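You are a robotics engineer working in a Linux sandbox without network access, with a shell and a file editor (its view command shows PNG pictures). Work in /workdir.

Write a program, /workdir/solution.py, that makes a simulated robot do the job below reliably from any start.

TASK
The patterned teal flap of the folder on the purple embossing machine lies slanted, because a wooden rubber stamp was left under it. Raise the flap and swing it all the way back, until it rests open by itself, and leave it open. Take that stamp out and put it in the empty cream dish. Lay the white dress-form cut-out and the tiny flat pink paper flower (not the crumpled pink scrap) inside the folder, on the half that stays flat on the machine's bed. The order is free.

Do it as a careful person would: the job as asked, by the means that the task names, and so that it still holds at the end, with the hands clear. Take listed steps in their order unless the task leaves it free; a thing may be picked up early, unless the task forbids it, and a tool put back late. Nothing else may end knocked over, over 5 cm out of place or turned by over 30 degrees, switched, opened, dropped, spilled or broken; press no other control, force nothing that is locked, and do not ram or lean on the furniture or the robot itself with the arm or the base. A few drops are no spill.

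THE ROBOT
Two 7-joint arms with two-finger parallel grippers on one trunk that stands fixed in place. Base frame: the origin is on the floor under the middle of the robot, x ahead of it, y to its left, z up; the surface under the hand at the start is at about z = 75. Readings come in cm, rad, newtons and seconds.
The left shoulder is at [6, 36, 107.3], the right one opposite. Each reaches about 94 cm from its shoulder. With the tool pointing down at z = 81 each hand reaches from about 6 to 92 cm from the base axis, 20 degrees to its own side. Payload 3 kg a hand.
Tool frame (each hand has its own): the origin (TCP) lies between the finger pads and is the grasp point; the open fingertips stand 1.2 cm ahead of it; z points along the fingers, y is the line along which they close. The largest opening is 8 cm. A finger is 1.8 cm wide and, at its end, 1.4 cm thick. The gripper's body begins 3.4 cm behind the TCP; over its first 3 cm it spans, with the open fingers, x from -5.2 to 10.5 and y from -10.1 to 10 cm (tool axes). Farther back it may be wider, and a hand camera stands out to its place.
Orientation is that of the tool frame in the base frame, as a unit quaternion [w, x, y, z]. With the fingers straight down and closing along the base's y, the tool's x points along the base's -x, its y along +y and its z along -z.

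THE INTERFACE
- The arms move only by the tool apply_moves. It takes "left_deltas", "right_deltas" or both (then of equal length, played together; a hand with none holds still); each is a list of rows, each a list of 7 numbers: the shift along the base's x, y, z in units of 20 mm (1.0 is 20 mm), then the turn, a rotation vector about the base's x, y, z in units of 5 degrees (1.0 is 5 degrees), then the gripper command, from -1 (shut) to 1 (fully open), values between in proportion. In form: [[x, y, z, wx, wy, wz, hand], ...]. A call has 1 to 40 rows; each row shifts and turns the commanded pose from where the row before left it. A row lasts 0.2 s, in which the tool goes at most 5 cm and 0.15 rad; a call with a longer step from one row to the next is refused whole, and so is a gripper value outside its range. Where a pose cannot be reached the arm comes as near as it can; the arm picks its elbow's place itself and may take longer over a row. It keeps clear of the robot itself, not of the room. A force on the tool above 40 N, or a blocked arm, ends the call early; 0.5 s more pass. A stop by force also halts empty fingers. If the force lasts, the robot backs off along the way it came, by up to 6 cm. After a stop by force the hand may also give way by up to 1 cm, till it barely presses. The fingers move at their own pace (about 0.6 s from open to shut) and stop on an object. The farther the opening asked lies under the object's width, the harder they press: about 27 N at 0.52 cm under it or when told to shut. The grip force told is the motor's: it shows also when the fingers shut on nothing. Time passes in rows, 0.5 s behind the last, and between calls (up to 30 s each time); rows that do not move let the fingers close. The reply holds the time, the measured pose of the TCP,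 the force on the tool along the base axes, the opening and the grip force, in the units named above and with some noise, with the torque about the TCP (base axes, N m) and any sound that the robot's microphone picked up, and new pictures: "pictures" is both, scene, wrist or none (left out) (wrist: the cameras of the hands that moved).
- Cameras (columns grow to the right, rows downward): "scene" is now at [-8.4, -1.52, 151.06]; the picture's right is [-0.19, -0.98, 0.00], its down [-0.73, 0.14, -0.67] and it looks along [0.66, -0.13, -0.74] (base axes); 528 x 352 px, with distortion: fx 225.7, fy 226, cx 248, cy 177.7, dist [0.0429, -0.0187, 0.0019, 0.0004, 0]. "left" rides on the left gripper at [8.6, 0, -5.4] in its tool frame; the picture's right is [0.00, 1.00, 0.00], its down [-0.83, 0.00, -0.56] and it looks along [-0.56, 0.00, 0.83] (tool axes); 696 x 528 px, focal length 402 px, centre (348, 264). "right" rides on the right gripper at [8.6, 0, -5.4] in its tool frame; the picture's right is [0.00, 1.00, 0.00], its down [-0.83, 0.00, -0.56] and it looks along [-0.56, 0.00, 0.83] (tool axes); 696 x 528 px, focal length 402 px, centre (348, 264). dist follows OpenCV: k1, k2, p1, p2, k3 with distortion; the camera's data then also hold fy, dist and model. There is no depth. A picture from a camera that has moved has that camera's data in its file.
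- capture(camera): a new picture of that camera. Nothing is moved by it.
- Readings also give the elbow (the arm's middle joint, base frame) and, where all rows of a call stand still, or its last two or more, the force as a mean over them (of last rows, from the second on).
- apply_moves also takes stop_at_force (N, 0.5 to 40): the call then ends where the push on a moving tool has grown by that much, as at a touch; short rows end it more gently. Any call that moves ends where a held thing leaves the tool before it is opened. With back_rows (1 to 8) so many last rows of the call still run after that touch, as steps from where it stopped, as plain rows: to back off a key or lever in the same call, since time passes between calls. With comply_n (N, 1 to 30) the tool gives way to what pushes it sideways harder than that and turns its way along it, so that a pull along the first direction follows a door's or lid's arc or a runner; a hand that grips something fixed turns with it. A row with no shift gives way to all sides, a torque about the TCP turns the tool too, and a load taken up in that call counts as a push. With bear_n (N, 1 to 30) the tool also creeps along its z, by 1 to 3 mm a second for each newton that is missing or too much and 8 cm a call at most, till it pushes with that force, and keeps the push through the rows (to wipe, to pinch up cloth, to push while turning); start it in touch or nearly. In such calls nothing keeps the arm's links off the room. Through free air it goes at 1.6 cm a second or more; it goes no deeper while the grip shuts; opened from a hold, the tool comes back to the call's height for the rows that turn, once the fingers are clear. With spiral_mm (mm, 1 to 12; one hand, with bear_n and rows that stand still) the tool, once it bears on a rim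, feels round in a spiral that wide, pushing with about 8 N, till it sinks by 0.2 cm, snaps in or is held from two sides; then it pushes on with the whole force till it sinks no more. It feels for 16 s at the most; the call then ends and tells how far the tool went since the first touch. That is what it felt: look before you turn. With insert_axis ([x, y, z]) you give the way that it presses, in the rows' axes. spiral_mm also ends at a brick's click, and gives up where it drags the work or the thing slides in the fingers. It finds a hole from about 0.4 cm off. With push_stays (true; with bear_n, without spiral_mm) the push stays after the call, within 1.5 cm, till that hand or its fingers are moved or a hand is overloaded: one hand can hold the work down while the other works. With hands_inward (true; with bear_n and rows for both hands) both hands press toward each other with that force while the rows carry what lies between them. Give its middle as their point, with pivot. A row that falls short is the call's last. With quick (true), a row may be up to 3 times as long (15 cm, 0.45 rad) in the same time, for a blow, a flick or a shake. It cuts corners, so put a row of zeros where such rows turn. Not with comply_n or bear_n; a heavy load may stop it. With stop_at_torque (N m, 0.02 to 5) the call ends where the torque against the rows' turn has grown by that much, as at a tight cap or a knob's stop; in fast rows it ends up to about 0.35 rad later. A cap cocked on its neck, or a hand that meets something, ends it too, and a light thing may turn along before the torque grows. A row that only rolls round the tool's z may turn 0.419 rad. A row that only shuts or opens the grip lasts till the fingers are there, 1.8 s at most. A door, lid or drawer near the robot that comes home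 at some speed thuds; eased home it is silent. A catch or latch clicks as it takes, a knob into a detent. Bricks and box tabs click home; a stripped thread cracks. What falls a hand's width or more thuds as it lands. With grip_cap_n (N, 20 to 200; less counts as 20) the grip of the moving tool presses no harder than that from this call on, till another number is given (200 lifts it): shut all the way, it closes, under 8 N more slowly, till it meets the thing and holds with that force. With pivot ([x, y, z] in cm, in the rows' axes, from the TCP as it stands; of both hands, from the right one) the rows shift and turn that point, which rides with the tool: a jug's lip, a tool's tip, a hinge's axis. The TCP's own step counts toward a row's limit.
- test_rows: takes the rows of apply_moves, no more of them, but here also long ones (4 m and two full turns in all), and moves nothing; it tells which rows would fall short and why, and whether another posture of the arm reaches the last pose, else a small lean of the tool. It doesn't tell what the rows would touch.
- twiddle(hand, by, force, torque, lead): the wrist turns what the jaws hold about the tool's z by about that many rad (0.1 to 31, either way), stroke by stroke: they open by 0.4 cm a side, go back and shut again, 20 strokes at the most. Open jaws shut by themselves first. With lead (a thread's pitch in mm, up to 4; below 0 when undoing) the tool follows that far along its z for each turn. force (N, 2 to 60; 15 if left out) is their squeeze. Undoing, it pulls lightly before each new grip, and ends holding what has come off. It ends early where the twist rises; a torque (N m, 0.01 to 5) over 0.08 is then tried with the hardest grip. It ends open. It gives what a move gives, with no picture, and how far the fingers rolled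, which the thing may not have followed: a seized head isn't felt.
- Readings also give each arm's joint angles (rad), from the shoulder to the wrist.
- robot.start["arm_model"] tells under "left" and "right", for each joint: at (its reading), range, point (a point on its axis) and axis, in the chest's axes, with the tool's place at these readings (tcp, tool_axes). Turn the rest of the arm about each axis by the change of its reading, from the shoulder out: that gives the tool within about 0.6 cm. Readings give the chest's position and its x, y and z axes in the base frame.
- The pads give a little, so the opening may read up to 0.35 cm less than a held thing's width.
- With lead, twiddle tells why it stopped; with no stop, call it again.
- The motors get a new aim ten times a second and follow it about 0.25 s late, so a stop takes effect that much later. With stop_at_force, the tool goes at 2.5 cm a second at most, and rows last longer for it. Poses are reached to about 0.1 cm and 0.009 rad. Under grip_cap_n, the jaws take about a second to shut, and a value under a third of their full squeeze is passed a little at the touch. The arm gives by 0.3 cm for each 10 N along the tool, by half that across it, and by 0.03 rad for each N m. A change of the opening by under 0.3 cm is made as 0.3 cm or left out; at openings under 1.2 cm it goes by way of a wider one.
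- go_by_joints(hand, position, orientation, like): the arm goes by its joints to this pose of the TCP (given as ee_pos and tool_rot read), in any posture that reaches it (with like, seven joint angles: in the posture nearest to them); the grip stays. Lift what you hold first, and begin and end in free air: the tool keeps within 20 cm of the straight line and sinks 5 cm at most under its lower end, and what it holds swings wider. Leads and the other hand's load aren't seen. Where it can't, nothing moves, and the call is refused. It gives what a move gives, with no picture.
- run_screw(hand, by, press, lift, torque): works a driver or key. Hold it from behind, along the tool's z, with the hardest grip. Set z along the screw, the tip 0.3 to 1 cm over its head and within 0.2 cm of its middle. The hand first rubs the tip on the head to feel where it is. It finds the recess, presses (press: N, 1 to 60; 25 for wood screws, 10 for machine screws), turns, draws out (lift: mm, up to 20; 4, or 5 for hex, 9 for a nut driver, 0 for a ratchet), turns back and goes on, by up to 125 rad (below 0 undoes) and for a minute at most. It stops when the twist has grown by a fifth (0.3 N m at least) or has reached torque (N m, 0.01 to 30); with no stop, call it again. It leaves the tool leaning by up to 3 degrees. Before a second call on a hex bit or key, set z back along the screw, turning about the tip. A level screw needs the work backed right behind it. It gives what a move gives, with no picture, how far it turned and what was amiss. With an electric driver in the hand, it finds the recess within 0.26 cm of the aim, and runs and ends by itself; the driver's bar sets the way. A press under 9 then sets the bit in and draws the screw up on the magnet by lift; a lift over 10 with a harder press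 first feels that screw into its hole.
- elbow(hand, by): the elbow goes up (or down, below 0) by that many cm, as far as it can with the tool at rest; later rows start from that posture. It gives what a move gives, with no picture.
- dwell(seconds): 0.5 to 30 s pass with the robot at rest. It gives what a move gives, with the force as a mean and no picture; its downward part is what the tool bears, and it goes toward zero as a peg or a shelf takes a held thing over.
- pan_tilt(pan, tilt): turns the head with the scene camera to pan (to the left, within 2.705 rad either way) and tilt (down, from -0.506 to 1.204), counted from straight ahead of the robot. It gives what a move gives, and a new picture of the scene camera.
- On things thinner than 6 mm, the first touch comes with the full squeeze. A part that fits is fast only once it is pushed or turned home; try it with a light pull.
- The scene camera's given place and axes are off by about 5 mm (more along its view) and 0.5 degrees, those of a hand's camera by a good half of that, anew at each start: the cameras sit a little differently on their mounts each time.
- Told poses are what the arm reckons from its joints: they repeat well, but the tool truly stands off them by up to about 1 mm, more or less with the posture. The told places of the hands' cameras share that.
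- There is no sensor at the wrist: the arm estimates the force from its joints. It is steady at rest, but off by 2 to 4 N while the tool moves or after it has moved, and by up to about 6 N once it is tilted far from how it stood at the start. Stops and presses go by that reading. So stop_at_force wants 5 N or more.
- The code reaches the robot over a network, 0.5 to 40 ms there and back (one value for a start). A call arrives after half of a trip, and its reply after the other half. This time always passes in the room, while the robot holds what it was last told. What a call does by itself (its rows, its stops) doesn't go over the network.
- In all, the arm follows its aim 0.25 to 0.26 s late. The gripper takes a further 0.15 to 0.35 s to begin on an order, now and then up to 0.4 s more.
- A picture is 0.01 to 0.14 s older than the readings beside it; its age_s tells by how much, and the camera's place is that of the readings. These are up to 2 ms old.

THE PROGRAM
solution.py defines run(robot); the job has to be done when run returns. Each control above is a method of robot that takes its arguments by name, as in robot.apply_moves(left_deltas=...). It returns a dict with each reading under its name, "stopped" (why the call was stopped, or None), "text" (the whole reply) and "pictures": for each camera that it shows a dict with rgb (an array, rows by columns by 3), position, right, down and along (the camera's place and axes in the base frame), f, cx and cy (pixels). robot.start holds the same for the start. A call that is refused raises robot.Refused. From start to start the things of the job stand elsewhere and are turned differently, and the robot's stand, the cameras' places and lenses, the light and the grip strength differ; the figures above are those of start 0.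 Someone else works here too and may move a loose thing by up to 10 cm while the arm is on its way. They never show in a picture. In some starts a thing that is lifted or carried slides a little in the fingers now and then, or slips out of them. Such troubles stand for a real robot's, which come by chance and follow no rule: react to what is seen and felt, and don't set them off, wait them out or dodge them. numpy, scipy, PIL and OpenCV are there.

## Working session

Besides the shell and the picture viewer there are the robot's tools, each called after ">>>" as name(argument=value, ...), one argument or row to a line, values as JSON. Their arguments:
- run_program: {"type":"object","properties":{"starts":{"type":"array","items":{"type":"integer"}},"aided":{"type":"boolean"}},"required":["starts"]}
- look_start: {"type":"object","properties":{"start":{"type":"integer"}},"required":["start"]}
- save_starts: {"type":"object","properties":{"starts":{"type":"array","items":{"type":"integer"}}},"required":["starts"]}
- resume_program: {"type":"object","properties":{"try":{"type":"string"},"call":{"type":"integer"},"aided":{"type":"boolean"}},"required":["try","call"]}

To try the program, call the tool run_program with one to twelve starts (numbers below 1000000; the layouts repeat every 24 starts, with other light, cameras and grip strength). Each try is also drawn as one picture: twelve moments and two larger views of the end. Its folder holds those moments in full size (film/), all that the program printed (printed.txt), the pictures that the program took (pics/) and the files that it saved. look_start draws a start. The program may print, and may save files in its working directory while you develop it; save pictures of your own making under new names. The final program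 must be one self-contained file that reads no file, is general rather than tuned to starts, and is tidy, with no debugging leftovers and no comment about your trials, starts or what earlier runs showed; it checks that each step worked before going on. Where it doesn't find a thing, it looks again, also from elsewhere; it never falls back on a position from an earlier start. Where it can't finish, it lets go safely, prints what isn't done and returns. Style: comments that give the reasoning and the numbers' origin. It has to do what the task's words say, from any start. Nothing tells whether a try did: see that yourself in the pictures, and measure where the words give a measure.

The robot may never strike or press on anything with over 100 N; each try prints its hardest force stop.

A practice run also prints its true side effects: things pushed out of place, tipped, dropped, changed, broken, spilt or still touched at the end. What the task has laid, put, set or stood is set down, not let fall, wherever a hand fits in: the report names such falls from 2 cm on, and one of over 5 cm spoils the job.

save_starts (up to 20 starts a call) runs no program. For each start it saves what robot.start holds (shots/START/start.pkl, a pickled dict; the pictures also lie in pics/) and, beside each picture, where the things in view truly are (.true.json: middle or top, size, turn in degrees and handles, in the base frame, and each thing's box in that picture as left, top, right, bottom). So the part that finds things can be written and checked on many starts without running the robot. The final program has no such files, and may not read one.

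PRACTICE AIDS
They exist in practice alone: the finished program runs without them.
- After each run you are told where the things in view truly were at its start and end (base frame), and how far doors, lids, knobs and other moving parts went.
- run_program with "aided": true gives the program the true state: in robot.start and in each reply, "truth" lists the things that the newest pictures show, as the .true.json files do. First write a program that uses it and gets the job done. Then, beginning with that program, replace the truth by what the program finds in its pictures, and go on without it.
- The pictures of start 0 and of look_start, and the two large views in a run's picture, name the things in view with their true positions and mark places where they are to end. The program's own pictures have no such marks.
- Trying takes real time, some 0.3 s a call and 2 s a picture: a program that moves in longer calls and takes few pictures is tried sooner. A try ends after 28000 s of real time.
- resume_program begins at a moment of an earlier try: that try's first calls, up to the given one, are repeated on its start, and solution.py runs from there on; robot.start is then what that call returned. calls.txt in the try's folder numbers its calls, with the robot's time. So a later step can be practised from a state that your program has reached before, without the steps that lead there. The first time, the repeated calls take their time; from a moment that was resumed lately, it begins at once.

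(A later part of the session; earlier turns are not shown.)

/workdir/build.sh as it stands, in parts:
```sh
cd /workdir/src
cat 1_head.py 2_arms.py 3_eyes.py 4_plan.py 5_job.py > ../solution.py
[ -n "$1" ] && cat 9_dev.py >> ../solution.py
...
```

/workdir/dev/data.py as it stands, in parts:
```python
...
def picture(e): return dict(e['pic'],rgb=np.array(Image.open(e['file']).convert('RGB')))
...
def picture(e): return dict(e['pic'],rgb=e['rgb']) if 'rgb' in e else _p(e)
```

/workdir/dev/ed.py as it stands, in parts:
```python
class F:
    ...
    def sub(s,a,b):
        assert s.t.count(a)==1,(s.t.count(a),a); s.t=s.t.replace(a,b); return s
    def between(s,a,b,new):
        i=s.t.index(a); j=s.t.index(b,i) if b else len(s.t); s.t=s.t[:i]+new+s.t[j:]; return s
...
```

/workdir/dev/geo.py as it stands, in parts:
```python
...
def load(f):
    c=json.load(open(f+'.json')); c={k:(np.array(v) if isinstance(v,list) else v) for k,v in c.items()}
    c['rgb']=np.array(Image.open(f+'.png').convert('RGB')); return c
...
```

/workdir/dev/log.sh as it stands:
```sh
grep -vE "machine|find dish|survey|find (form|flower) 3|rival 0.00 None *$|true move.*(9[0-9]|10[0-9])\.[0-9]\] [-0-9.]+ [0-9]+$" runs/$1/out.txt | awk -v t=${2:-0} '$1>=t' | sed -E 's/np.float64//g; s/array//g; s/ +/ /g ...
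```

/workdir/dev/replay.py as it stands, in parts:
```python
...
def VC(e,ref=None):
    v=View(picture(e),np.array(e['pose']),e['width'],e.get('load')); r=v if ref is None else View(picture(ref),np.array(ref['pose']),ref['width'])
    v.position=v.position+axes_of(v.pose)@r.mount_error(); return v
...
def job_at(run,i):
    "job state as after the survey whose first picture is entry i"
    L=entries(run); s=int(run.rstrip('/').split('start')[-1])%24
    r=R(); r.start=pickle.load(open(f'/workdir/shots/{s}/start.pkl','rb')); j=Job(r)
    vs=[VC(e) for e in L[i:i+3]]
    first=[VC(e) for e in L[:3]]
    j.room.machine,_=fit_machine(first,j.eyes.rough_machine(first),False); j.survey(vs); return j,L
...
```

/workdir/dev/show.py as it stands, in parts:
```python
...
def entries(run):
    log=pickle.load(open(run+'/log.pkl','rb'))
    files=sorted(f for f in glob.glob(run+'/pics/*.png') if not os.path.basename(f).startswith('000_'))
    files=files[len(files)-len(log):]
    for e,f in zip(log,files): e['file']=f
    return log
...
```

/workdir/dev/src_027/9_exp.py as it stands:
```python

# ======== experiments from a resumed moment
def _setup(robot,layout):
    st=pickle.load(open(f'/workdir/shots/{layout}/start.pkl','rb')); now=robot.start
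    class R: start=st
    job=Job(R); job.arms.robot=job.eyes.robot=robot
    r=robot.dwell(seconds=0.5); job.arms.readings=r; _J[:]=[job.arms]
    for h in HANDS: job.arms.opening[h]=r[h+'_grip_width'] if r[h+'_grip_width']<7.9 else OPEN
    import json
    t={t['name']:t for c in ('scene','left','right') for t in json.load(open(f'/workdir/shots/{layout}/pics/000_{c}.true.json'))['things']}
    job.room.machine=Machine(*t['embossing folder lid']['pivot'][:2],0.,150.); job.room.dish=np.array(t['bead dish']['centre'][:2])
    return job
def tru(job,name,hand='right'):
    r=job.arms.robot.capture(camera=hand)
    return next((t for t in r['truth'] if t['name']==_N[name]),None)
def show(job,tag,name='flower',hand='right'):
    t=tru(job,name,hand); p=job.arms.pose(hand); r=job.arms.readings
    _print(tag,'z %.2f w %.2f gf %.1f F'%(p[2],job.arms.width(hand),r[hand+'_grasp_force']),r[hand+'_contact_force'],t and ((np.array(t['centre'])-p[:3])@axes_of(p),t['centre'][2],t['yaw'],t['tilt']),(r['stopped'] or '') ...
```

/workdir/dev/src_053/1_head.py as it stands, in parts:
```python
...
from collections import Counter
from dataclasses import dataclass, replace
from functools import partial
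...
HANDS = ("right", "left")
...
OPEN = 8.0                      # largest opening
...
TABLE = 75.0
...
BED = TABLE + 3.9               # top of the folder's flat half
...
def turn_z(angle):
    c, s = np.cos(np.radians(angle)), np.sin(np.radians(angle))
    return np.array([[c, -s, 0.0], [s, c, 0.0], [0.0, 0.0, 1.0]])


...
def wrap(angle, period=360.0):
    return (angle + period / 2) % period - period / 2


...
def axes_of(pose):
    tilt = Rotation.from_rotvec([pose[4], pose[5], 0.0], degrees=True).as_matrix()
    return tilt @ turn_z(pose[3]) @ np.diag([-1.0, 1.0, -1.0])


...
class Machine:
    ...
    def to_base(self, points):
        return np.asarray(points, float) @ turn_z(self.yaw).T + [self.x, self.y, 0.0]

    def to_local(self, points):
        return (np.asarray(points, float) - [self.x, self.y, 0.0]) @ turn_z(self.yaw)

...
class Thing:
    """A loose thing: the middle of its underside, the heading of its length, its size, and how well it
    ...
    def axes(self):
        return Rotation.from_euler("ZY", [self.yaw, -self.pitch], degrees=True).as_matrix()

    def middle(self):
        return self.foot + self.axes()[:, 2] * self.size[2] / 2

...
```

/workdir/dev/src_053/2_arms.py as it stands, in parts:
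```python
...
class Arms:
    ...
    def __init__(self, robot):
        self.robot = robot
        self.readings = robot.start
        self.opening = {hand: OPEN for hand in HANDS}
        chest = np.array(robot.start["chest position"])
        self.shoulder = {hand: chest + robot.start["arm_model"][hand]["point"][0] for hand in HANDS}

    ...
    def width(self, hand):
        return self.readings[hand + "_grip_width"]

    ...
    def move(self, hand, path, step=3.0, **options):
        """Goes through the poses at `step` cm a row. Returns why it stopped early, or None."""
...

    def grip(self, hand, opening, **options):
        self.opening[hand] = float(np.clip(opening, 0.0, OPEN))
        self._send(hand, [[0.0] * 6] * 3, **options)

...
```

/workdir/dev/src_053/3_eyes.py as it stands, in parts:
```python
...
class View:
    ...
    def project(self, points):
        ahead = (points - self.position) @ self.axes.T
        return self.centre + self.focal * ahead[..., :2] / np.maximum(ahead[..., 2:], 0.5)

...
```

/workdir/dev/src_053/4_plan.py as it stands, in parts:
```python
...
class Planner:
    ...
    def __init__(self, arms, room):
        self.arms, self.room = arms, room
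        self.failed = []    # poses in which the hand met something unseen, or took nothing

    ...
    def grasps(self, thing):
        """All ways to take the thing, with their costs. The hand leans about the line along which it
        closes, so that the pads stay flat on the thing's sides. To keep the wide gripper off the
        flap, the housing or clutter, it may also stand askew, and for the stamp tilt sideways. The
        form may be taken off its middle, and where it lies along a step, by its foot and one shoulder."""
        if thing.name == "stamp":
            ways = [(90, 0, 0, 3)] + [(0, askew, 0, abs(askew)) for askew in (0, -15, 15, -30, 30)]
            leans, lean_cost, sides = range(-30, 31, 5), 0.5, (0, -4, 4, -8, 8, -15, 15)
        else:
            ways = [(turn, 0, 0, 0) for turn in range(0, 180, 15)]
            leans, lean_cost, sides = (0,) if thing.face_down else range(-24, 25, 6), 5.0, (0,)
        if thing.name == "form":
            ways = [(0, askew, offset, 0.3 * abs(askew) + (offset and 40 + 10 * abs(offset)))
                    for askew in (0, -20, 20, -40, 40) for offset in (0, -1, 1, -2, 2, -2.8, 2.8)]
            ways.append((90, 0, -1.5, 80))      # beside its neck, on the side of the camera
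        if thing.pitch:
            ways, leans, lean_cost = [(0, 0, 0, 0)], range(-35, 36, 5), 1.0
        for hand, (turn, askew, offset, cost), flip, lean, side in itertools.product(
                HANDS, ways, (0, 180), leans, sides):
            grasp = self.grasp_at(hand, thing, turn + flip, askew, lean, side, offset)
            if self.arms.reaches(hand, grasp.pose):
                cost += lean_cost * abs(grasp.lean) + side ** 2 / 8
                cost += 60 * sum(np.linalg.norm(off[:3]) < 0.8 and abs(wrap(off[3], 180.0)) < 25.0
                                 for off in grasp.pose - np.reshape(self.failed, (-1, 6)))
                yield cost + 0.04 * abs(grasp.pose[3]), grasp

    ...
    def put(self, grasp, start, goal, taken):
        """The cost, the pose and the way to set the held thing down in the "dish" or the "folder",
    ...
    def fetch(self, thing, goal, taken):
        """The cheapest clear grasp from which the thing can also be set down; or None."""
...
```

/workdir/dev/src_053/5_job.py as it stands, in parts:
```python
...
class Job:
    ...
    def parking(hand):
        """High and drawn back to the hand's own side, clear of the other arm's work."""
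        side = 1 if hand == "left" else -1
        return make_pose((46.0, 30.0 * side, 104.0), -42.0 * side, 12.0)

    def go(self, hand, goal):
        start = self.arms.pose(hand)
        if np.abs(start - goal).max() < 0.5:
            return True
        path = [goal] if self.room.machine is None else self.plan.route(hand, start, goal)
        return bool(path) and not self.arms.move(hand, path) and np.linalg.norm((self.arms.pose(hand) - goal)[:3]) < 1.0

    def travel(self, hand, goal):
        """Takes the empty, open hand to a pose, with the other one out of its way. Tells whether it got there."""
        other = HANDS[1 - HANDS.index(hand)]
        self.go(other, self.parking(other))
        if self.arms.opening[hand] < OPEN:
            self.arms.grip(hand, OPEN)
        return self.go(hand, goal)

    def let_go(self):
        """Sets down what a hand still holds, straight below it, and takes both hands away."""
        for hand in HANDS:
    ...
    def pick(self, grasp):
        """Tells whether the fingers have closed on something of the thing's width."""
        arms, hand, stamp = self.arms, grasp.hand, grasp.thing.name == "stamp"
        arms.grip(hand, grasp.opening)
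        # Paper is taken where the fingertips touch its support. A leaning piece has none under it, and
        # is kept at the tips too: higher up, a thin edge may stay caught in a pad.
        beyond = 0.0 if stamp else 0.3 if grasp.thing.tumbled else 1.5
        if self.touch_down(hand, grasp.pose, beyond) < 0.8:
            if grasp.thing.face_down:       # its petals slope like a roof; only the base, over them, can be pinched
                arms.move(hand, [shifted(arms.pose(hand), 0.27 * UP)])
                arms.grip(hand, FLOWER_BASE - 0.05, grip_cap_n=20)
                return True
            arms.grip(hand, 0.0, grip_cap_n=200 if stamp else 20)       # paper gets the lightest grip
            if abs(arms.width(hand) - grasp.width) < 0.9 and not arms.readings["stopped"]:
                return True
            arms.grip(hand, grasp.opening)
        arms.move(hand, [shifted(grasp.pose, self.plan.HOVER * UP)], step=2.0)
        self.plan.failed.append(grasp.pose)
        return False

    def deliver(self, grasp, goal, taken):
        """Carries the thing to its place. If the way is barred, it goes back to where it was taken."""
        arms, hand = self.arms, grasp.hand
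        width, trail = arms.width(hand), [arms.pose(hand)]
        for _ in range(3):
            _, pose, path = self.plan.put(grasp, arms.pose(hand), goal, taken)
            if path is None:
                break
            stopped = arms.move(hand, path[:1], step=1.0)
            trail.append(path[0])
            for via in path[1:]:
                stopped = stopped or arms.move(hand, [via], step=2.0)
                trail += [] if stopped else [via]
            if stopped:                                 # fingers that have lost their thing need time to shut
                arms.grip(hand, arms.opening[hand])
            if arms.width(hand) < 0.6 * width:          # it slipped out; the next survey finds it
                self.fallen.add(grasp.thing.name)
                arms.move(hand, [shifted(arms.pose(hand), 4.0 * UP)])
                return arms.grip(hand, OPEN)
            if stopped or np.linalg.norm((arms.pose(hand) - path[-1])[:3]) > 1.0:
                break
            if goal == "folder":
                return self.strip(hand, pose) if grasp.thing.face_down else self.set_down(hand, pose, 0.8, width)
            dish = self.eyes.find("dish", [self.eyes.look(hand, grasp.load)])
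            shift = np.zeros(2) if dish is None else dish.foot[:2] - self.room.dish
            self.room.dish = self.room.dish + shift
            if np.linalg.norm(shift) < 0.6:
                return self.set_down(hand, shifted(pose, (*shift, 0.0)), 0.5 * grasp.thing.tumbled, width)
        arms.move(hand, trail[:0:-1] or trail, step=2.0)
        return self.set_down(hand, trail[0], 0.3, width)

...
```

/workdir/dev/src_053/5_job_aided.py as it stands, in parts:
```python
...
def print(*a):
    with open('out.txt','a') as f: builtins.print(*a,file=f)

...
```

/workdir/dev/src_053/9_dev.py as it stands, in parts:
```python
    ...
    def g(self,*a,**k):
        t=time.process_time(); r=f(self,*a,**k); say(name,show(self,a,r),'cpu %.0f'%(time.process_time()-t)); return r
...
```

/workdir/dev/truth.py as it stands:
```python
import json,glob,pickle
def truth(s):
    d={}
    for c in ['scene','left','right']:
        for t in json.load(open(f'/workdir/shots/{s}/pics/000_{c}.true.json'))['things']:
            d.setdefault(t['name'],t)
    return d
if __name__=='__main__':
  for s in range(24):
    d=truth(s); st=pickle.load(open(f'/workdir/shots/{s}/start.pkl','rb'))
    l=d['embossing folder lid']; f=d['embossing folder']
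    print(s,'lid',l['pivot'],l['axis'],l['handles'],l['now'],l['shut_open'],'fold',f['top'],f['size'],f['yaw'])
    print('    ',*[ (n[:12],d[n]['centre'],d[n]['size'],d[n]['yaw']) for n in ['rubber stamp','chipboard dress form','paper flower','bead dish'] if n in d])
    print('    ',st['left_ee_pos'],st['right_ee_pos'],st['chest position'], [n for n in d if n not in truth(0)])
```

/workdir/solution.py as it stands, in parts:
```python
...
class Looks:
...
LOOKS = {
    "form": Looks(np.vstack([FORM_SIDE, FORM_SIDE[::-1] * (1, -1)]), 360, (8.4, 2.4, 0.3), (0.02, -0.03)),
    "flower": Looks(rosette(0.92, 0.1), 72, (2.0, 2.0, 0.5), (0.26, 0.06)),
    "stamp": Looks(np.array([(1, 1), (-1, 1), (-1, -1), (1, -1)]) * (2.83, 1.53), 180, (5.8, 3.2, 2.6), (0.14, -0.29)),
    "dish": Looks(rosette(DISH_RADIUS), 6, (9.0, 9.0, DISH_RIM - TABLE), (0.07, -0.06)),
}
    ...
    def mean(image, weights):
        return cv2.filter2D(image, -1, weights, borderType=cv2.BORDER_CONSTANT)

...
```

```bash
cd /workdir; awk '$1>=734' runs/052_start118/out.txt | grep -E "find flower" | cut -c1-140; cat dev/data.py | head -30; cd dev; python3 - <<'E'
from replay import *
L=entries('/workdir/runs/052_start118'); print(len(L))
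ims=[]
for i in (69,70,71,76,77,72,73,74):
    e=L[i]; v=VC(e); u=v.project(np.array([64.1,-4.2,75.3])).astype(int); im=picture(e)['rgb']
    im=np.pad(im,((100,100),(100,100),(0,0))); u=np.clip(u,0,(695,527))
    ims.append(cv2.resize(im[u[1]+40:u[1]+160,u[0]+40:u[0]+160],(300,300),interpolation=cv2.INTER_CUBIC))
Image.fromarray(np.vstack([np.hstack(ims[:4]),np.hstack(ims[4:])])).save('a.png')
E
```

```text
746   find flower 3 pic 71 fit 0.16 rival 0.00 None 
759   find flower 1 pic 72 fit 0.14 rival 0.00 None 
768   find flower 1 pic 73 fit 0.10 rival 0.00 None 
774   find flower 1 pic 74 fit 0.08 rival 0.00 None 
777   find flower 1 pic 75 fit 0.12 rival 0.00 None 
780   find flower 1 pic 76 fit 0.33 rival 0.12 (array([64.17, -4.48, 75.  ]), 34) [ 0.07 -0.28  0.  ]
783   find flower 1 pic 77 fit 0.00 rival 0.00 None 
790   find flower 3 pic 80 fit 0.13 rival 0.00 None 
804   find flower 1 pic 81 fit 0.15 rival 0.00 None 
810   find flower 1 pic 82 fit 0.20 rival 0.00 None 
817   find flower 1 pic 83 fit 0.09 rival 0.00 None 
820   find flower 1 pic 84 fit 0.07 rival 0.00 None 
823   find flower 1 pic 85 fit 0.27 rival 0.00 None 
825   find flower 1 pic 86 fit 0.07 rival 0.00 None 
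825   find flower 3 pic 86 fit 0.13 rival 0.00 None 
import pickle,glob,json,numpy as np
from PIL import Image
from show import entries
def all_entries(pattern='/workdir/runs/00[789]_start*'):
    out=[]
    for run in sorted(glob.glob(pattern)):
        known={}
        for e in entries(run):
            for t in e['truth'] or []: known[t['name']]=t
            e['known']=dict(known); e['seen']={t['name']:t for t in e['truth'] or []}; e['run']=run.split('/')[-1]
            out.append(e)
    return out
def picture(e): return dict(e['pic'],rgb=np.array(Image.open(e['file']).convert('RGB')))
def start_entries(starts=range(24)):
    from truth import truth
    out=[]
    for s in starts:
        st=pickle.load(open(f'/workdir/shots/{s}/start.pkl','rb'))
        for c in ('left','right'):
            p=dict(st['pictures'][c]); p.pop('rgb')
            seen={t['name']:t for t in json.load(open(f'/workdir/shots/{s}/pics/000_{c}.true.json'))['things']}
            out.append(dict(tag='start',cam=c,pic=p,file=f'/workdir/shots/{s}/pics/000_{c}.png',known=truth(s),seen=seen,width=8.,run=f'shot{s}',rgb=st['pictures'][c]['rgb']))
    return out
_p=picture
def picture(e): return dict(e['pic'],rgb=e['rgb']) if 'rgb' in e else _p(e)
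87
```

View /workdir/dev/a.png

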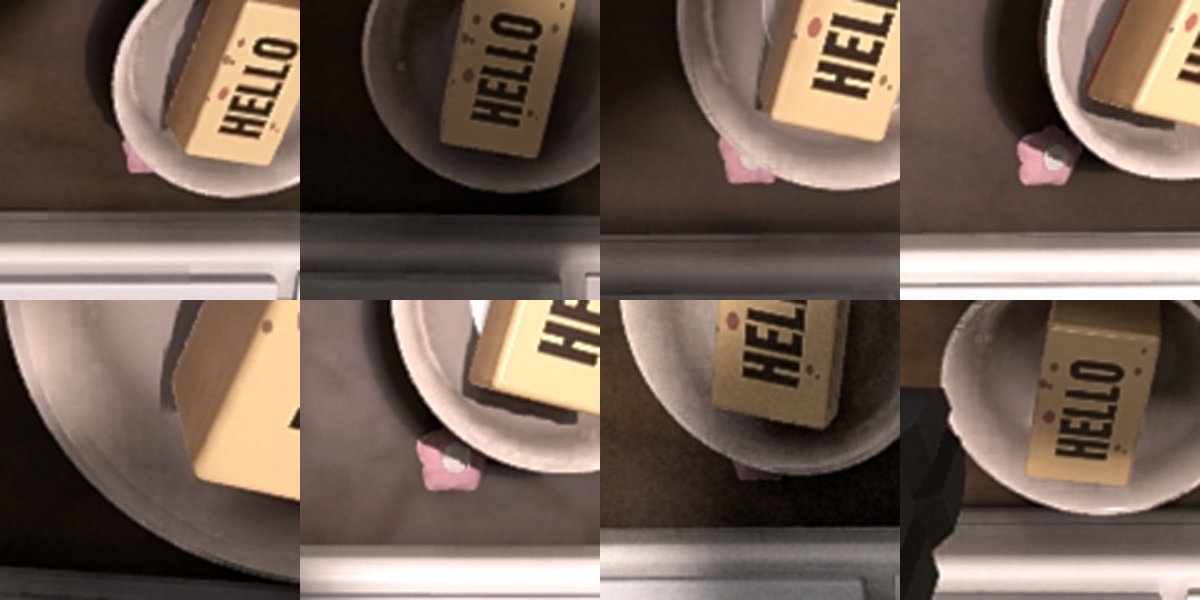

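```bash
cd /workdir; for s in 112 107; do echo == $s; bash dev/log.sh 052_start$s 0 200 | awk '/DROP stamp/{f=1} f' | head -30; grep -E "find dish 3" runs/052_start$s/out.txt | tail -1;  grep -E "machine" runs/052_start$s/out.txt | tail -1; done
```

```text
== 112
84 DROP stamp a -8.81 [-8.95 -9.63 85. ]
92 true move rubber stamp [85.9, -10.5, 80.2] -> [70.2, -8.1, 76.3] -164.0 180
95 tumbled stamp 3 ('fit 0.41', -180, 107, (3.2, 5.8), ([-0.11, 0. , 0.2 ])) (([-15.74, -7.1 , 76.3 ]), -164.0, 180)
107 tumbled stamp 5 ('fit 0.35', -180, 108, (3.2, 5.8), ([-0.04, -0.05, -0.01])) (([-15.74, -7.1 , 76.3 ]), -164.0, 180)
107 fetch ('stamp', 'dish', (99.0), None)
107 fetch ('stamp', 'dish', 150.0, None)
107 fetch ('stamp', 'folder', (99.0), ('right', ([ 70.19, -8.77, 76.91, -71.5 , 30.99, 1.93]), 5.8))
107 fetch ('stamp', 'folder', (99.0), ('right', ([ 70.19, -8.77, 76.91, -71.5 , 30.99, 1.93]), 5.8))
130 touch right [70.24 -8.79 77.41] F [1.2, -1.3, 2.8]
133 touch right [70.22 -8.81 77.39] F [1.1, -1.8, 3.0]
135 pick (True, 5.78, 39.7, None)
146 touch right [82.65 -9.76 82.02] F [2.1, -0.4, -0.5]
149 touch right [82.72 -9.85 82.01] F [0.5, 0.0, 0.0]
153 set_down (([ 82.65, -9.8 , 81.71, 29.79, 17.39, -30.38]), 5.78)
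158 true move rubber stamp [70.2, -8.1, 76.3] -> [82.8, -9.6, 80.5] -66.0 90
161 find stamp 3 pic 14 fit 0.36 rival 0.18 (([82.87, -9.63, 78.9 ]), 114) [ 0.07 -0.03 0. ]
161 tumbled stamp 3 ('fit 0.44', -90, 24, (3.2, 5.8), ([-0.02, 0.02, -0.07])) (([-3.14, -8.56, 80.5 ]), -66.0, 90)
174 tumbled stamp 5 ('fit 0.40', 90, -157, (3.2, 5.8), ([-0.06, 0.02, -0.02])) (([-3.14, -8.56, 80.5 ]), -66.0, 90)
174 fetch ('stamp', 'dish', (99.0), None)
174 fetch ('stamp', 'dish', 150.0, None)
174 fetch ('stamp', 'folder', (99.0), None)
174 fetch ('stamp', 'folder', 150.0, None)
174 drag ('stamp', ([-3.19, -8.54, 80.48]), None)
174 Stopped, because no hand gets at the stamp. Not done, or not confirmed: lay the dress form; lay the flower; open the flap; put the stamp in the dish.
161   find dish 3 pic 14 fit 0.67 rival 0.15 (array([73.27,  9.6 , 75.  ]), 0) [-0.03 -0.1   0.  ]
161   machine [85.97 -1.05 -0.21 99.    0.69] [-0.13 -0.15  0.9 ]
== 107
80 DROP stamp a -8.15 [-8.11 6.43 98.78]
88 true move rubber stamp [85.8, -6.0, 80.2] -> [79.7, 17.6, 76.6] -120.0 90
92 find stamp 3 pic 9 fit 0.33 rival 0.16 (([80.1 , 17.96, 75. ]), 60) [0.4 0.36 0. ]
92 tumbled stamp 3 ('fit 0.35', -90, -29, (3.2, 5.8), ([ 0.33, 0.06, -0.23])) (([-1.34, 13.62, 76.6 ]), -120.0, 90)
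110 tumbled stamp 5 ('fit 0.36', 90, 152, (3.2, 5.8), ([ 0.17, -0.06, -0.05])) (([-1.34, 13.62, 76.6 ]), -120.0, 90)
110 fetch ('stamp', 'dish', (94.0), None)
110 fetch ('stamp', 'dish', 150.0, None)
110 fetch ('stamp', 'folder', (94.0), None)
110 fetch ('stamp', 'folder', 150.0, None)
110 drag ('stamp', ([-1.17, 13.56, 76.55]), ('left', ([-1.28, 13.56, 79.34]), ([ 0., 0., -5.]), ([4.7 , 1.71, 0. ])))
124 touch left [79.78 17.53 79.52] F [-0.3, -1.1, 1.3]
135 MOVE left None off [-0.05 0.16 -0.58 0. 0. 0. ]
144 true move rubber stamp [79.7, 17.6, 76.6] -> [81.8, 18.3, 76.6] -121.0 90
148 find stamp 3 pic 14 fit 0.33 rival 0.16 (([81.9 , 18.12, 75. ]), 58) [ 0.1 -0.18 0. ]
148 tumbled stamp 3 ('fit 0.38', -90, -31, (3.2, 5.8), ([-0.04, -0.11, 0.19])) (([ 0.76, 14.33, 76.6 ]), -121.0, 90)
166 tumbled stamp 5 ('fit 0.38', 90, 150, (3.2, 5.8), ([ 0.23, -0.01, -0.1 ])) (([ 0.76, 14.33, 76.6 ]), -121.0, 90)
166 fetch ('stamp', 'dish', (94.0), None)
166 fetch ('stamp', 'dish', 150.0, None)
166 fetch ('stamp', 'folder', (94.0), None)
166 fetch ('stamp', 'folder', 150.0, None)
166 drag ('stamp', ([ 0.99, 14.32, 76.5 ]), ('left', ([ 0.78, 14.32, 79.28]), ([ 0., 0., -10.]), ([4.7 , 1.71, 0. ])))
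181 touch left [81.85 18.3 79.57] F [0.1, 0.2, 0.6]
190 MOVE left None off [ 0.09 -0.22 -0.64 0. -0.11 -0. ]
201 true move rubber stamp [81.8, 18.3, 76.6] -> [84.4, 18.5, 76.3] -88.0 180
204 tumbled stamp 3 ('fit 0.40', 180, -177, (3.2, 5.8), ([ 0.25, 0.16, -0.17])) (([ 3.36, 14.54, 76.3 ]), -88.0, 180)
222 tumbled stamp 5 ('fit 0.38', -180, -179, (3.2, 5.8), ([0.08, 0.02, 0.04])) (([ 3.36, 14.54, 76.3 ]), -88.0, 180)
222 fetch ('stamp', 'dish', (94.0), None)
222 fetch ('stamp', 'dish', 150.0, None)
222 fetch ('stamp', 'folder', (94.0), ('left', ([ 83.79, 18.51, 76.92, -178.51, 0.91, -34.99]), 5.8))
222 fetch ('stamp', 'folder', (94.0), ('left', ([ 83.79, 18.51, 76.92, -178.51, 0.91, -34.99]), 5.8))
284   find dish 3 pic 24 fit 0.64 rival 0.12 (array([69.66, 15.52, 75.  ]), 0) [-0.04 -0.08  0.  ]
284   machine [80.97  3.98 -0.28 94.    0.59] [-0.13 -0.12  0.8 ]
```

```bash
cd /workdir; cat dev/exp.sh src/9_exp.py dev/callof.sh; bash dev/callof.sh 052_start100:25 052_start100:22 052_start114:59 052_start112:7; awk '$2>=335 && $2<=360' runs/052_start100/calls.txt; python3 - <<'E'
import pickle
s=pickle.load(open('/workdir/shots/4/start.pkl','rb')); print(s['arm_model']['right']['range'])
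E
```

```text
cd /workdir; bash build.sh dev >/dev/null; cat src/9_exp.py /tmp/e.py >> solution.py; python3 -m py_compile solution.py

# ======== experiments from a resumed moment
def _setup(robot,layout=0):
    st=pickle.load(open(f'/workdir/shots/{layout}/start.pkl','rb')); r=robot.dwell(seconds=0.5)
    class R: start=dict(st,**{'chest position':r['chest position']})
    job=Job(R); job.arms.robot=job.eyes.robot=robot; job.eyes.mount_errors={h:[] for h in HANDS}
    job.arms.readings=r; _J[:]=[job.arms]
    for h in HANDS: job.arms.opening[h]=r[h+'_grip_width'] if r[h+'_grip_width']<7.9 else OPEN
    t={t['name']:t for c in ('scene','left','right') for t in robot.capture(camera=c)['truth']}
    lid=t['embossing folder lid']
    job.room.machine=Machine(*lid['pivot'][:2],0.,lid['now'])
    if 'bead dish' in t: job.room.dish=np.array(t['bead dish']['centre'][:2])
    job.t=t
    return job
def carry_on(robot,fallen,only=False):
    job=_setup(robot)
    if job.room.dish is None: job.room.dish=np.array([68.3,19.9])
    for n in fallen:
        job.fallen.add(n); job.last_held[n]=np.array(job.t[_N[n]]['centre'])+(2,1,2) if _N[n] in job.t else job.room.machine.to_base([-10,-6,80])
    if job.room.machine.flap>120 and 'stamp' not in fallen: job.stamp=Thing('stamp',np.array([*job.room.dish,76.2]),0,LOOKS['stamp'].size,.5)
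    try:
        job.survey()
        while step := job.next_step():
            step(); job.survey()
            if only and fallen[0]=='stamp' and job.stamp and job.room.in_dish(job.stamp) and abs(job.stamp.pitch)<25: break
        print('DONE',dict(job.tries))
    except (GiveUp,robot.Refused) as e: print('GAVE UP',e,dict(job.tries))
    job.let_go()
def tru(job,name,hand='right'):
    r=job.arms.robot.capture(camera=hand)
    return next((t for t in r['truth'] if t['name']==_N[name]),None)
def show(job,tag,name='flower',hand='right'):
    t=tru(job,name,hand); p=job.arms.pose(hand); r=job.arms.readings
    _print(tag,'z %.2f w %.2f gf %.1f F'%(p[2],job.arms.width(hand),r[hand+'_grasp_force']),r[hand+'_contact_force'],t and ((np.array(t['centre'])-p[:3])@axes_of(p),t['centre'][2],t['yaw'],t['tilt']),(r['stopped'] or '')[:40]); return t
for a in "$@"; do r=${a%%:*}; i=${a##*:}; echo -n "$a -> "; grep capture /workdir/runs/$r/calls.txt | sed -n "$((i+1))p" | awk '{printf "%s; ", $1}'; done; echo
052_start100:25 -> 119; 052_start100:22 -> 111; 052_start114:59 -> 266; 052_start112:7 -> 40; 
120 336.8 s apply_moves
121 338.3 s apply_moves
122 346.8 s apply_moves
123 349.1 s apply_moves
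124 351.2 s apply_moves
125 352.0 s apply_moves
126 353.6 s apply_moves
127 354.9 s apply_moves
128 355.6 s apply_moves
129 356.3 s apply_moves
[[-2.86234, 2.86234], [-1.72788, 1.72788], [-2.86234, 2.86234], [0.10472, 3.03687], [-2.86234, 2.86234], [-0.57596, 3.12414], [-3.64774, 2.07694]]
```

```bash
cd /workdir; cat > /tmp/e.py <<'E'
def run(robot):
    r=robot.dwell(seconds=0.5)
    _print(r['right_ee_pos'],r['right_joint angles'],r['right_elbow'])
    t=robot.test_rows(right_deltas=[[0,6.5,0,0,0,-3,-1]]); _print(t['text'][:900])
    t=robot.test_rows(right_deltas=[[0,0.5,0,0,0,-0.3,-1]]*6); _print(t['text'][:900])
E
bash dev/exp.sh
```

```text
(no output)
```

>>> resume_program(
  try="runs/052_start100",
  call=126,
  aided=true,
)

```text
start 100: the program ran to its end; ended at 355 s after 3 calls; force stops 0; side effects: stamp hello is still touched; picture: runs/054_start100/film.png
truly, at the start (base frame, cm): embossing folder lid middle [81.1, 2.8, 81.4], turned to 20.5 degrees (shut 0.0, open 150.0); rubber stamp middle [80.9, -0.5, 80.2], turned -90.0 degrees; dish top [71.0, 19.7, 75.7], turned -161.0 degrees; chipboard dress form middle [56.8, 0.0, 75.2], turned -90.0 degrees; embossing folder top [80.9, 2.5, 78.9], turned -90.0 degrees; paper flower middle [56.0, 8.0, 75.3], turned -90.0 degrees; punch lever middle [66.8, -17.5, 80.6], turned to -0.0 degrees (shut 0.0, open 20.0); circle punch middle [63.5, -19.5, 77.5], turned -90.0 degrees; card strip middle [60.5, -8.5, 75.0], turned -86.0 degrees; bead tub middle [58.0, 19.0, 77.8], turned -90.0 degrees; paper pad middle [61.4, -35.4, 75.2], turned -110.0 degrees; card kit pack middle [66.2, -32.9, 75.6], turned -110.0 degrees; card blank middle [40.0, -40.0, 75.0], turned -90.0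 degrees; cream rosette middle [73.6, -32.7, 76.7]; bead dish middle [71.0, 19.7, 76.6], turned -161.0 degrees; blush rosette middle [77.2, -36.0, 78.6]
truly, at the end (base frame, cm): embossing folder lid middle [81.1, 14.9, 82.4], turned to 150.0 degrees (shut 0.0, open 150.0); rubber stamp middle [69.5, -0.2, 80.9], turned 99.0 degrees; dish top [71.0, 19.7, 75.7], turned -161.0 degrees; chipboard dress form middle [56.8, 0.0, 75.2], turned -90.0 degrees; embossing folder top [80.9, 2.5, 78.9], turned -90.0 degrees; paper flower middle [56.0, 8.0, 75.3], turned -90.0 degrees; embosser bed middle [81.1, 2.5, 78.5], slid to 0.01 (shut 0.0, open 22.8); card strip middle [60.5, -8.5, 75.0], turned -86.0 degrees; punch lever middle [66.8, -17.5, 80.6], turned to -0.0 degrees (shut 0.0, open 20.0); circle punch middle [63.5, -19.5, 77.5], turned -90.0 degrees; crumpled paper scrap middle [80.4, -13.8, 76.0]; bead dish middle [71.0, 19.7, 76.6], turned -161.0 degrees; bead tub middle [58.0, 19.0, 77.8], turned -90.0 degrees; embossing machine middle [92.5, 2.5, 81.3], turned -90.0 degrees; embosser roller middle [93.5, 2.5, 80.9], turned to 0.2 degrees (shut 0.0, open 360.0); embosser crank middle [93.5, -10.2, 87.7], turned to 0.4 degrees (shut 0.0, open 360.0)
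truly, parts that move: embossing folder lid turns from 0 (shut) to 150 (open) degrees: 20.5 at the start, 20.5 to 150 on the way, 150 at the end; punch lever turns from 0 (shut) to 20 (open) degrees: -0 at the start, -0 to -0 on the way, -0 at the end; embosser bed slides from 0 (shut) to 228 (open) mm: -0 at the start, -0 to 0.1 on the way, 0.1 at the end; embosser crank turns from 0 (shut) to 360 (open) degrees: -0 at the start, -0 to 0.4 on the way, 0.4 at the end; embosser roller turns from 0 (shut) to 360 (open) degrees: -0 at the start, -0 to 0.2 on the way, 0.2 at the end
[69.06, -0.34, 82.74] [2.71, -1.489, -1.775, 1.635, -1.822, 1.192, -2.012] [38.09, -41.9, 108.2]
right hand would fall short: row 1 (row 1: joint 1, 2 at its end (1 is at the shoulder); short by 7.6 cm and 0.157 rad; another posture of the arm reaches the last pose)
right hand would fall short: row 6 (row 6: joint 1, 2 at its end (1 is at the shoulder); short by 0.8 cm and 0.017 rad; another posture of the arm reaches the last pose)
```

```bash
cd /workdir; cat dev/t_plans.py; python3 - <<'E'
import sys; sys.path.insert(0,'dev')
from truth import truth
for s in range(24):
    t=truth(s); p=t['embossing folder lid']['pivot']; d=t.get('bead dish',t.get('dish'))
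    print(s,p[:2],d and d['centre'][:2],end=' | ')
E
```

```text
from replay import *
import glob,os
from multiprocessing import Pool
def gaps(T,hand,path,opening,load=None):
    tub=np.array(T['bead tub']['centre'][:2]); c=np.array(T['circle punch']['centre'])
    best=[99,99]
    f=np.vstack([GRIPPER]+[box_skin(*b) for b in finger_boxes(opening)]+([] if load is None else [load]))
    for p in steps_along(path,1,5):
        P=f@axes_of(p).T+p[:3]
        o=np.linalg.norm(P[:,:2]-tub,axis=1)-2.6; v=P[:,2]-80.5
        best[0]=min(best[0],(np.hypot(np.maximum(o,0),np.maximum(v,0))+np.minimum(np.maximum(o,v),0)).min())
        best[1]=min(best[1],box_distance(P-c*(1,1,0),((-8.5,8.5),(-5.05,5.05),(75,82.5))).min())
    return np.array(best)
def one(run):
    L=entries(run); T={t['name']:t for e in L[:6] for t in e['truth']}
    t0=time.process_time(); j,_=job_at(run,3); out=[]; m=j.room.machine
    def sw(a):
        p=j.plan.swing(a); out.append('sw%d %s'%(a,p and (p[0][0]+str(gaps(T,p[0],[p[1],*p[2],p[3]],4.5).round(1)))))
    def fe(th,goal,taken):
        g=j.plan.fetch(th,goal,taken)
        if not g: return out.append(th.name+' NONE')
        c,pose,way=j.plan.put(g,g.pose,goal,taken)
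        out.append('%s %s c%.0f z%.1f %s'%(th.name,g.hand[0],c,way[1][2],gaps(T,g.hand,[g.pose,*way,pose],g.width,g.load).round(1)))
        return replace(th,foot=pose[:3]+axes_of(pose)@g.foot,yaw=pose[3]-g.turn)
    fe(j.stamp,'dish',()); sw(150); j.room.machine=replace(m,flap=150.)
    form=fe(j.eyes.find('form',j.views),'folder',()); fe(j.eyes.find('flower',j.views),'folder',footprint(form))
    return run[-12:],int(run.split('start')[-1])%24,*out,'cpu %.0f'%(time.process_time()-t0)
if __name__=='__main__':
    by={}
    for r in sorted(glob.glob('/workdir/runs/0*_start*')):
        if os.path.exists(r+'/log.pkl') and os.path.exists(r+'/out.txt'):
            try: L=pickle.load(open(r+'/log.pkl','rb'))
            except Exception: continue
            o=open(r+'/out.txt').read()
            if len(L)>18 and L[0].get('truth') and 'pose' in L[0] and o.split()[0].isdigit() and int(o.split()[0])<15 and all(e['tag']=='view_from' for e in L[:6]): by[int(r.split('start')[-1])%24]=r
    with Pool(2) as p:
        for r in p.imap(one,[by[k] for k in sorted(by)]): print(*r,flush=True)
0 [81.1, -0.9] [71.0, 9.7] | 1 [76.1, 4.1] [62.8, 16.0] | 2 [76.1, 4.1] [63.4, 14.8] | 3 [86.1, -5.9] [78.1, 3.6] | Traceback (most recent call last):
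  File "<stdin>", line 5, in <module>
KeyError: 'centre'
```

```bash
cd /workdir; PYTHONPATH=/workdir/dev python3 - <<'E'
from ed import *
with F('2_arms.py') as f:
    f.sub('''        self.opening = {hand: OPEN for hand in HANDS}
''','''        self.opening = {hand: OPEN for hand in HANDS}
        self.cramped = set()    # arms that have fallen short of a pose, as with a joint at its end
''')
    f.sub('''    def grip(self, hand, opening, **options):
''','''    def arrives(self, hand, path, step=3.0):
        """Moves, and tells whether the hand has come to the path's end."""
        if self.move(hand, path, step):
            return False
        short = np.linalg.norm((self.pose(hand) - path[-1])[:3]) > 1.0
        if short:
            self.cramped.add(hand)
        return not short

    def uncramp(self, hand):
        """Brings the joints back toward their first posture. The tool ends where it is, but needs free air."""
        self.cramped.discard(hand)
        with suppress(self.robot.Refused):
            self.readings = self.robot.go_by_joints(
                hand=hand, position=self.readings[hand + "_ee_pos"], orientation=self.readings[hand + "_tool_rot"],
                like=self.robot.start[hand + "_joint angles"])

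    def grip(self, hand, opening, **options):
''')
with F('1_head.py') as f:
    f.sub('''from dataclasses import''','''from contextlib import suppress
from dataclasses import''')
with F('5_job.py') as f:
    f.sub('''        return bool(path) and not self.arms.move(hand, path) and np.linalg.norm((self.arms.pose(hand) - goal)[:3]) < 1.0
''','''        return bool(path) and self.arms.arrives(hand, path)
''')
    f.sub('''            self.arms.grip(hand, OPEN)
        return self.go(hand, goal)
''','''            self.arms.grip(hand, OPEN)
        if hand in self.arms.cramped and self.go(hand, self.parking(hand)):
            self.arms.uncramp(hand)
        return self.go(hand, goal)
''')
    f.between('''            stopped = arms.move(hand, path[:1], step=1.0)
''','''            if arms.width(hand) < 0.6 * width:''','''            for via in path:
                arrived = arms.arrives(hand, [via], step=1.0 if via is path[0] else 2.0)
                if not arrived:                         # fingers that have lost their thing need time to shut
                    arms.grip(hand, arms.opening[hand])
                    break
                trail.append(via)
''')
    f.sub('''            if stopped or np.linalg.norm((arms.pose(hand) - path[-1])[:3]) > 1.0:
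''','''            if not arrived:
''')
    f.sub('''        arms.move(hand, trail[:0:-1] or trail, step=2.0)
''','''        self.plan.failed.append(grasp.pose)
        arms.move(hand, trail[:0:-1] or trail, step=2.0)
''')
with F('4_plan.py') as f:
    f.sub('''        self.failed = []    # poses in which the hand met something unseen, or took nothing''',
          '''        self.failed = []    # grasps that met something unseen, took nothing, or led nowhere''')
    f.sub('''            ways = [(turn, 0, 0, 0) for turn in range(0, 180, 15)]
''','''            ways = [(turn, 0, offset, offset and 50) for turn in range(0, 180, 15) for offset in (0, -0.7, 0.7)]
''')
    f.sub('''The
        form may be taken off its middle, and where it lies along a step, by its foot and one shoulder."""''','''Paper
        may be taken off its middle, and the form, where it lies along a step, by its foot and one shoulder."""''')
E
cat dev/ed.py; bash build.sh; grep -n "def deliver" -A 36 solution.py; grep -n "def grasps" -A 8 solution.py
cat > dev/t_roll.py <<'E'
from replay import *
import glob,os
from multiprocessing import Pool
def one(run):
    L=entries(run); j,_=job_at(run,3); m=j.room.machine; out=[]; t0=time.process_time()
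    size=LOOKS['stamp'].size
    for place,yaw in (((-13,-9),10),((-15,-6),110)):
        th=Thing('stamp',m.to_base([*place,TABLE+1.3]),yaw,(size[1],size[0],size[2]),.4,True,180.); th=replace(th,foot=2*th.foot-th.middle())
        res=[]
        for k in range(2):
            for flap in (101.,150.):
                j.room.machine=replace(m,flap=flap); g=j.plan.fetch(th,'folder',())
                if g: break
            if not g: res.append('NONE'); break
            c,pose,way=j.plan.put(g,g.pose,'folder',())
            mid=(g.load@axes_of(pose).T).mean(0)+pose[:3]
            res.append('%s f%d y%d c%.0f a%.1f'%(g.hand[0],flap,pose[3],c,m.to_local(mid)[0]))
            pitch=np.sign(wrap(th.pitch))*90. if k==0 else 0
            # attitude after the put
            ax=axes_of(pose)@axes_of(g.pose).T@th.axes(); y=pose[3]-g.turn
            b,_,u=-ax[:,2]@turn_z(y)*(1,1,-1); p=np.degrees(np.arctan2(b,u)); res[-1]+=' p%.0f'%p
            th=Thing('stamp',np.array([*mid[:2],BED+1.6]),y,th.size,.4,True,90.*round(p/90)); th=replace(th,foot=2*th.foot-th.middle())
        out.append(' > '.join(res))
    return int(run.split('start')[-1])%24,round(m.x),round(m.y),' | '.join(out),'cpu %.0f'%(time.process_time()-t0)
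if __name__=='__main__':
    by={}
    for r in sorted(glob.glob('/workdir/runs/0*_start*')):
        if os.path.exists(r+'/log.pkl') and os.path.exists(r+'/out.txt'):
            try: L=pickle.load(open(r+'/log.pkl','rb'))
            except Exception: continue
            o=open(r+'/out.txt').read()
            if len(L)>18 and L[0].get('truth') and 'pose' in L[0] and o.split()[0].isdigit() and int(o.split()[0])<15 and all(e['tag']=='view_from' for e in L[:6]): by[int(r.split('start')[-1])%24]=r
    with Pool(2) as p:
        for r in p.imap(one,[by[k] for k in sorted(by)]): print(*r,flush=True)
E
cd dev; time python3 t_roll.py
```

```text
class F:
    def __init__(s,name): s.p='/workdir/src/'+name; s.t=open(s.p).read()
    def sub(s,a,b):
        assert s.t.count(a)==1,(s.t.count(a),a); s.t=s.t.replace(a,b); return s
    def between(s,a,b,new):
        i=s.t.index(a); j=s.t.index(b,i) if b else len(s.t); s.t=s.t[:i]+new+s.t[j:]; return s
    def __enter__(s): return s
    def __exit__(s,e,*a):
        if e is None: open(s.p,'w').write(s.t)
1435 ../solution.py
1375:    def deliver(self, grasp, goal, taken):
1376-        """Carries the thing to its place. If the way is barred, it goes back to where it was taken."""
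1377-        arms, hand = self.arms, grasp.hand
1378-        width, trail = arms.width(hand), [arms.pose(hand)]
1379-        for _ in range(3):
1380-            _, pose, path = self.plan.put(grasp, arms.pose(hand), goal, taken)
1381-            if path is None:
1382-                break
1383-            for via in path:
1384-                arrived = arms.arrives(hand, [via], step=1.0 if via is path[0] else 2.0)
1385-                if not arrived:                         # fingers that have lost their thing need time to shut
1386-                    arms.grip(hand, arms.opening[hand])
1387-                    break
1388-                trail.append(via)
1389-            if arms.width(hand) < 0.6 * width:          # it slipped out; the next survey finds it
1390-                self.fallen.add(grasp.thing.name)
1391-                arms.move(hand, [shifted(arms.pose(hand), 4.0 * UP)])
1392-                return arms.grip(hand, OPEN)
1393-            if not arrived:
1394-                break
1395-            if goal == "folder":
1396-                return self.strip(hand, pose) if grasp.thing.face_down else self.set_down(hand, pose, 0.8, width)
1397-            dish = self.eyes.find("dish", [self.eyes.look(hand, grasp.load)])
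1398-            shift = np.zeros(2) if dish is None else dish.foot[:2] - self.room.dish
1399-            self.room.dish = self.room.dish + shift
1400-            if np.linalg.norm(shift) < 0.6:
1401-                return self.set_down(hand, shifted(pose, (*shift, 0.0)), 0.5 * grasp.thing.tumbled, width)
1402-        self.plan.failed.append(grasp.pose)
1403-        arms.move(hand, trail[:0:-1] or trail, step=2.0)
1404-        return self.set_down(hand, trail[0], 0.3, width)
1405-
1406-    def set_down(self, hand, pose, beyond, width):
1407-        """Opens by just 1 cm, so as to shove nothing, and goes straight up."""
1408-        self.touch_down(hand, pose, beyond)
1409-        self.arms.grip(hand, width + 1.0)
1410-        here = self.arms.pose(hand)
1411-        self.arms.move(hand, [shifted(here, 2.0 * UP), shifted(here, 5.0 * UP)], step=1.0)
881:    def grasps(self, thing):
882-        """All ways to take the thing, with their costs. The hand leans about the line along which it
883-        closes, so that the pads stay flat on the thing's sides. To keep the wide gripper off the
884-        flap, the housing or clutter, it may also stand askew, and for the stamp tilt sideways. Paper
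885-        may be taken off its middle, and the form, where it lies along a step, by its foot and one shoulder."""
886-        if thing.name == "stamp":
887-            ways = [(90, 0, 0, 3)] + [(0, askew, 0, abs(askew)) for askew in (0, -15, 15, -30, 30)]
888-            leans, lean_cost, sides = range(-30, 31, 5), 0.5, (0, -4, 4, -8, 8, -15, 15)
889-        else:
0 81 -1 r f101 y30 c241 a-3.0 p110 > NONE | NONE cpu 4
1 76 4 l f101 y30 c241 a-3.0 p110 > l f150 y0 c69 a-3.0 p25 | NONE cpu 8
2 76 4 l f101 y29 c241 a-3.0 p110 > l f150 y0 c69 a-3.0 p25 | NONE cpu 7
3 86 -6 r f101 y29 c241 a-3.0 p110 > NONE | NONE cpu 4
4 81 9 l f101 y29 c241 a-3.0 p110 > l f150 y-180 c94 a-3.0 p25 | NONE cpu 6
5 81 -1 r f101 y29 c241 a-3.0 p110 > NONE | NONE cpu 4
6 76 9 l f101 y29 c241 a-3.0 p110 > l f150 y0 c69 a-3.0 p25 | NONE cpu 7
7 81 -6 r f101 y29 c241 a-3.0 p110 > NONE | NONE cpu 4
8 81 14 NONE | NONE cpu 2
9 81 4 l f101 y29 c241 a-3.0 p110 > NONE | NONE cpu 4
10 76 9 l f101 y29 c241 a-3.0 p110 > l f150 y0 c69 a-3.0 p25 | NONE cpu 7
11 81 4 l f101 y29 c241 a-3.0 p110 > NONE | NONE cpu 4
12 76 4 l f101 y30 c241 a-3.0 p110 > l f150 y0 c69 a-3.0 p25 | NONE cpu 7
13 76 -1 l f101 y29 c241 a-3.0 p110 > r f150 y0 c69 a-3.0 p25 | NONE cpu 6
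14 81 4 l f101 y29 c241 a-3.0 p110 > NONE | NONE cpu 4
15 76 4 l f101 y30 c241 a-3.0 p110 > l f150 y0 c69 a-3.0 p25 | NONE cpu 7
16 86 -1 r f101 y29 c241 a-3.0 p110 > NONE | NONE cpu 3
17 81 4 l f101 y29 c241 a-3.0 p110 > NONE | NONE cpu 4
18 86 -1 r f101 y29 c241 a-3.0 p110 > NONE | NONE cpu 3
19 81 -1 NONE | NONE cpu 2
20 76 9 l f101 y30 c241 a-3.0 p110 > l f150 y0 c69 a-3.0 p25 | NONE cpu 6
21 76 4 l f101 y30 c241 a-3.0 p110 > l f150 y0 c69 a-3.0 p25 | NONE cpu 6
22 76 -1 NONE | NONE cpu 2
23 76 4 NONE | NONE cpu 2
real	2m15.250s
user	4m19.308s
sys	0m4.788s
```

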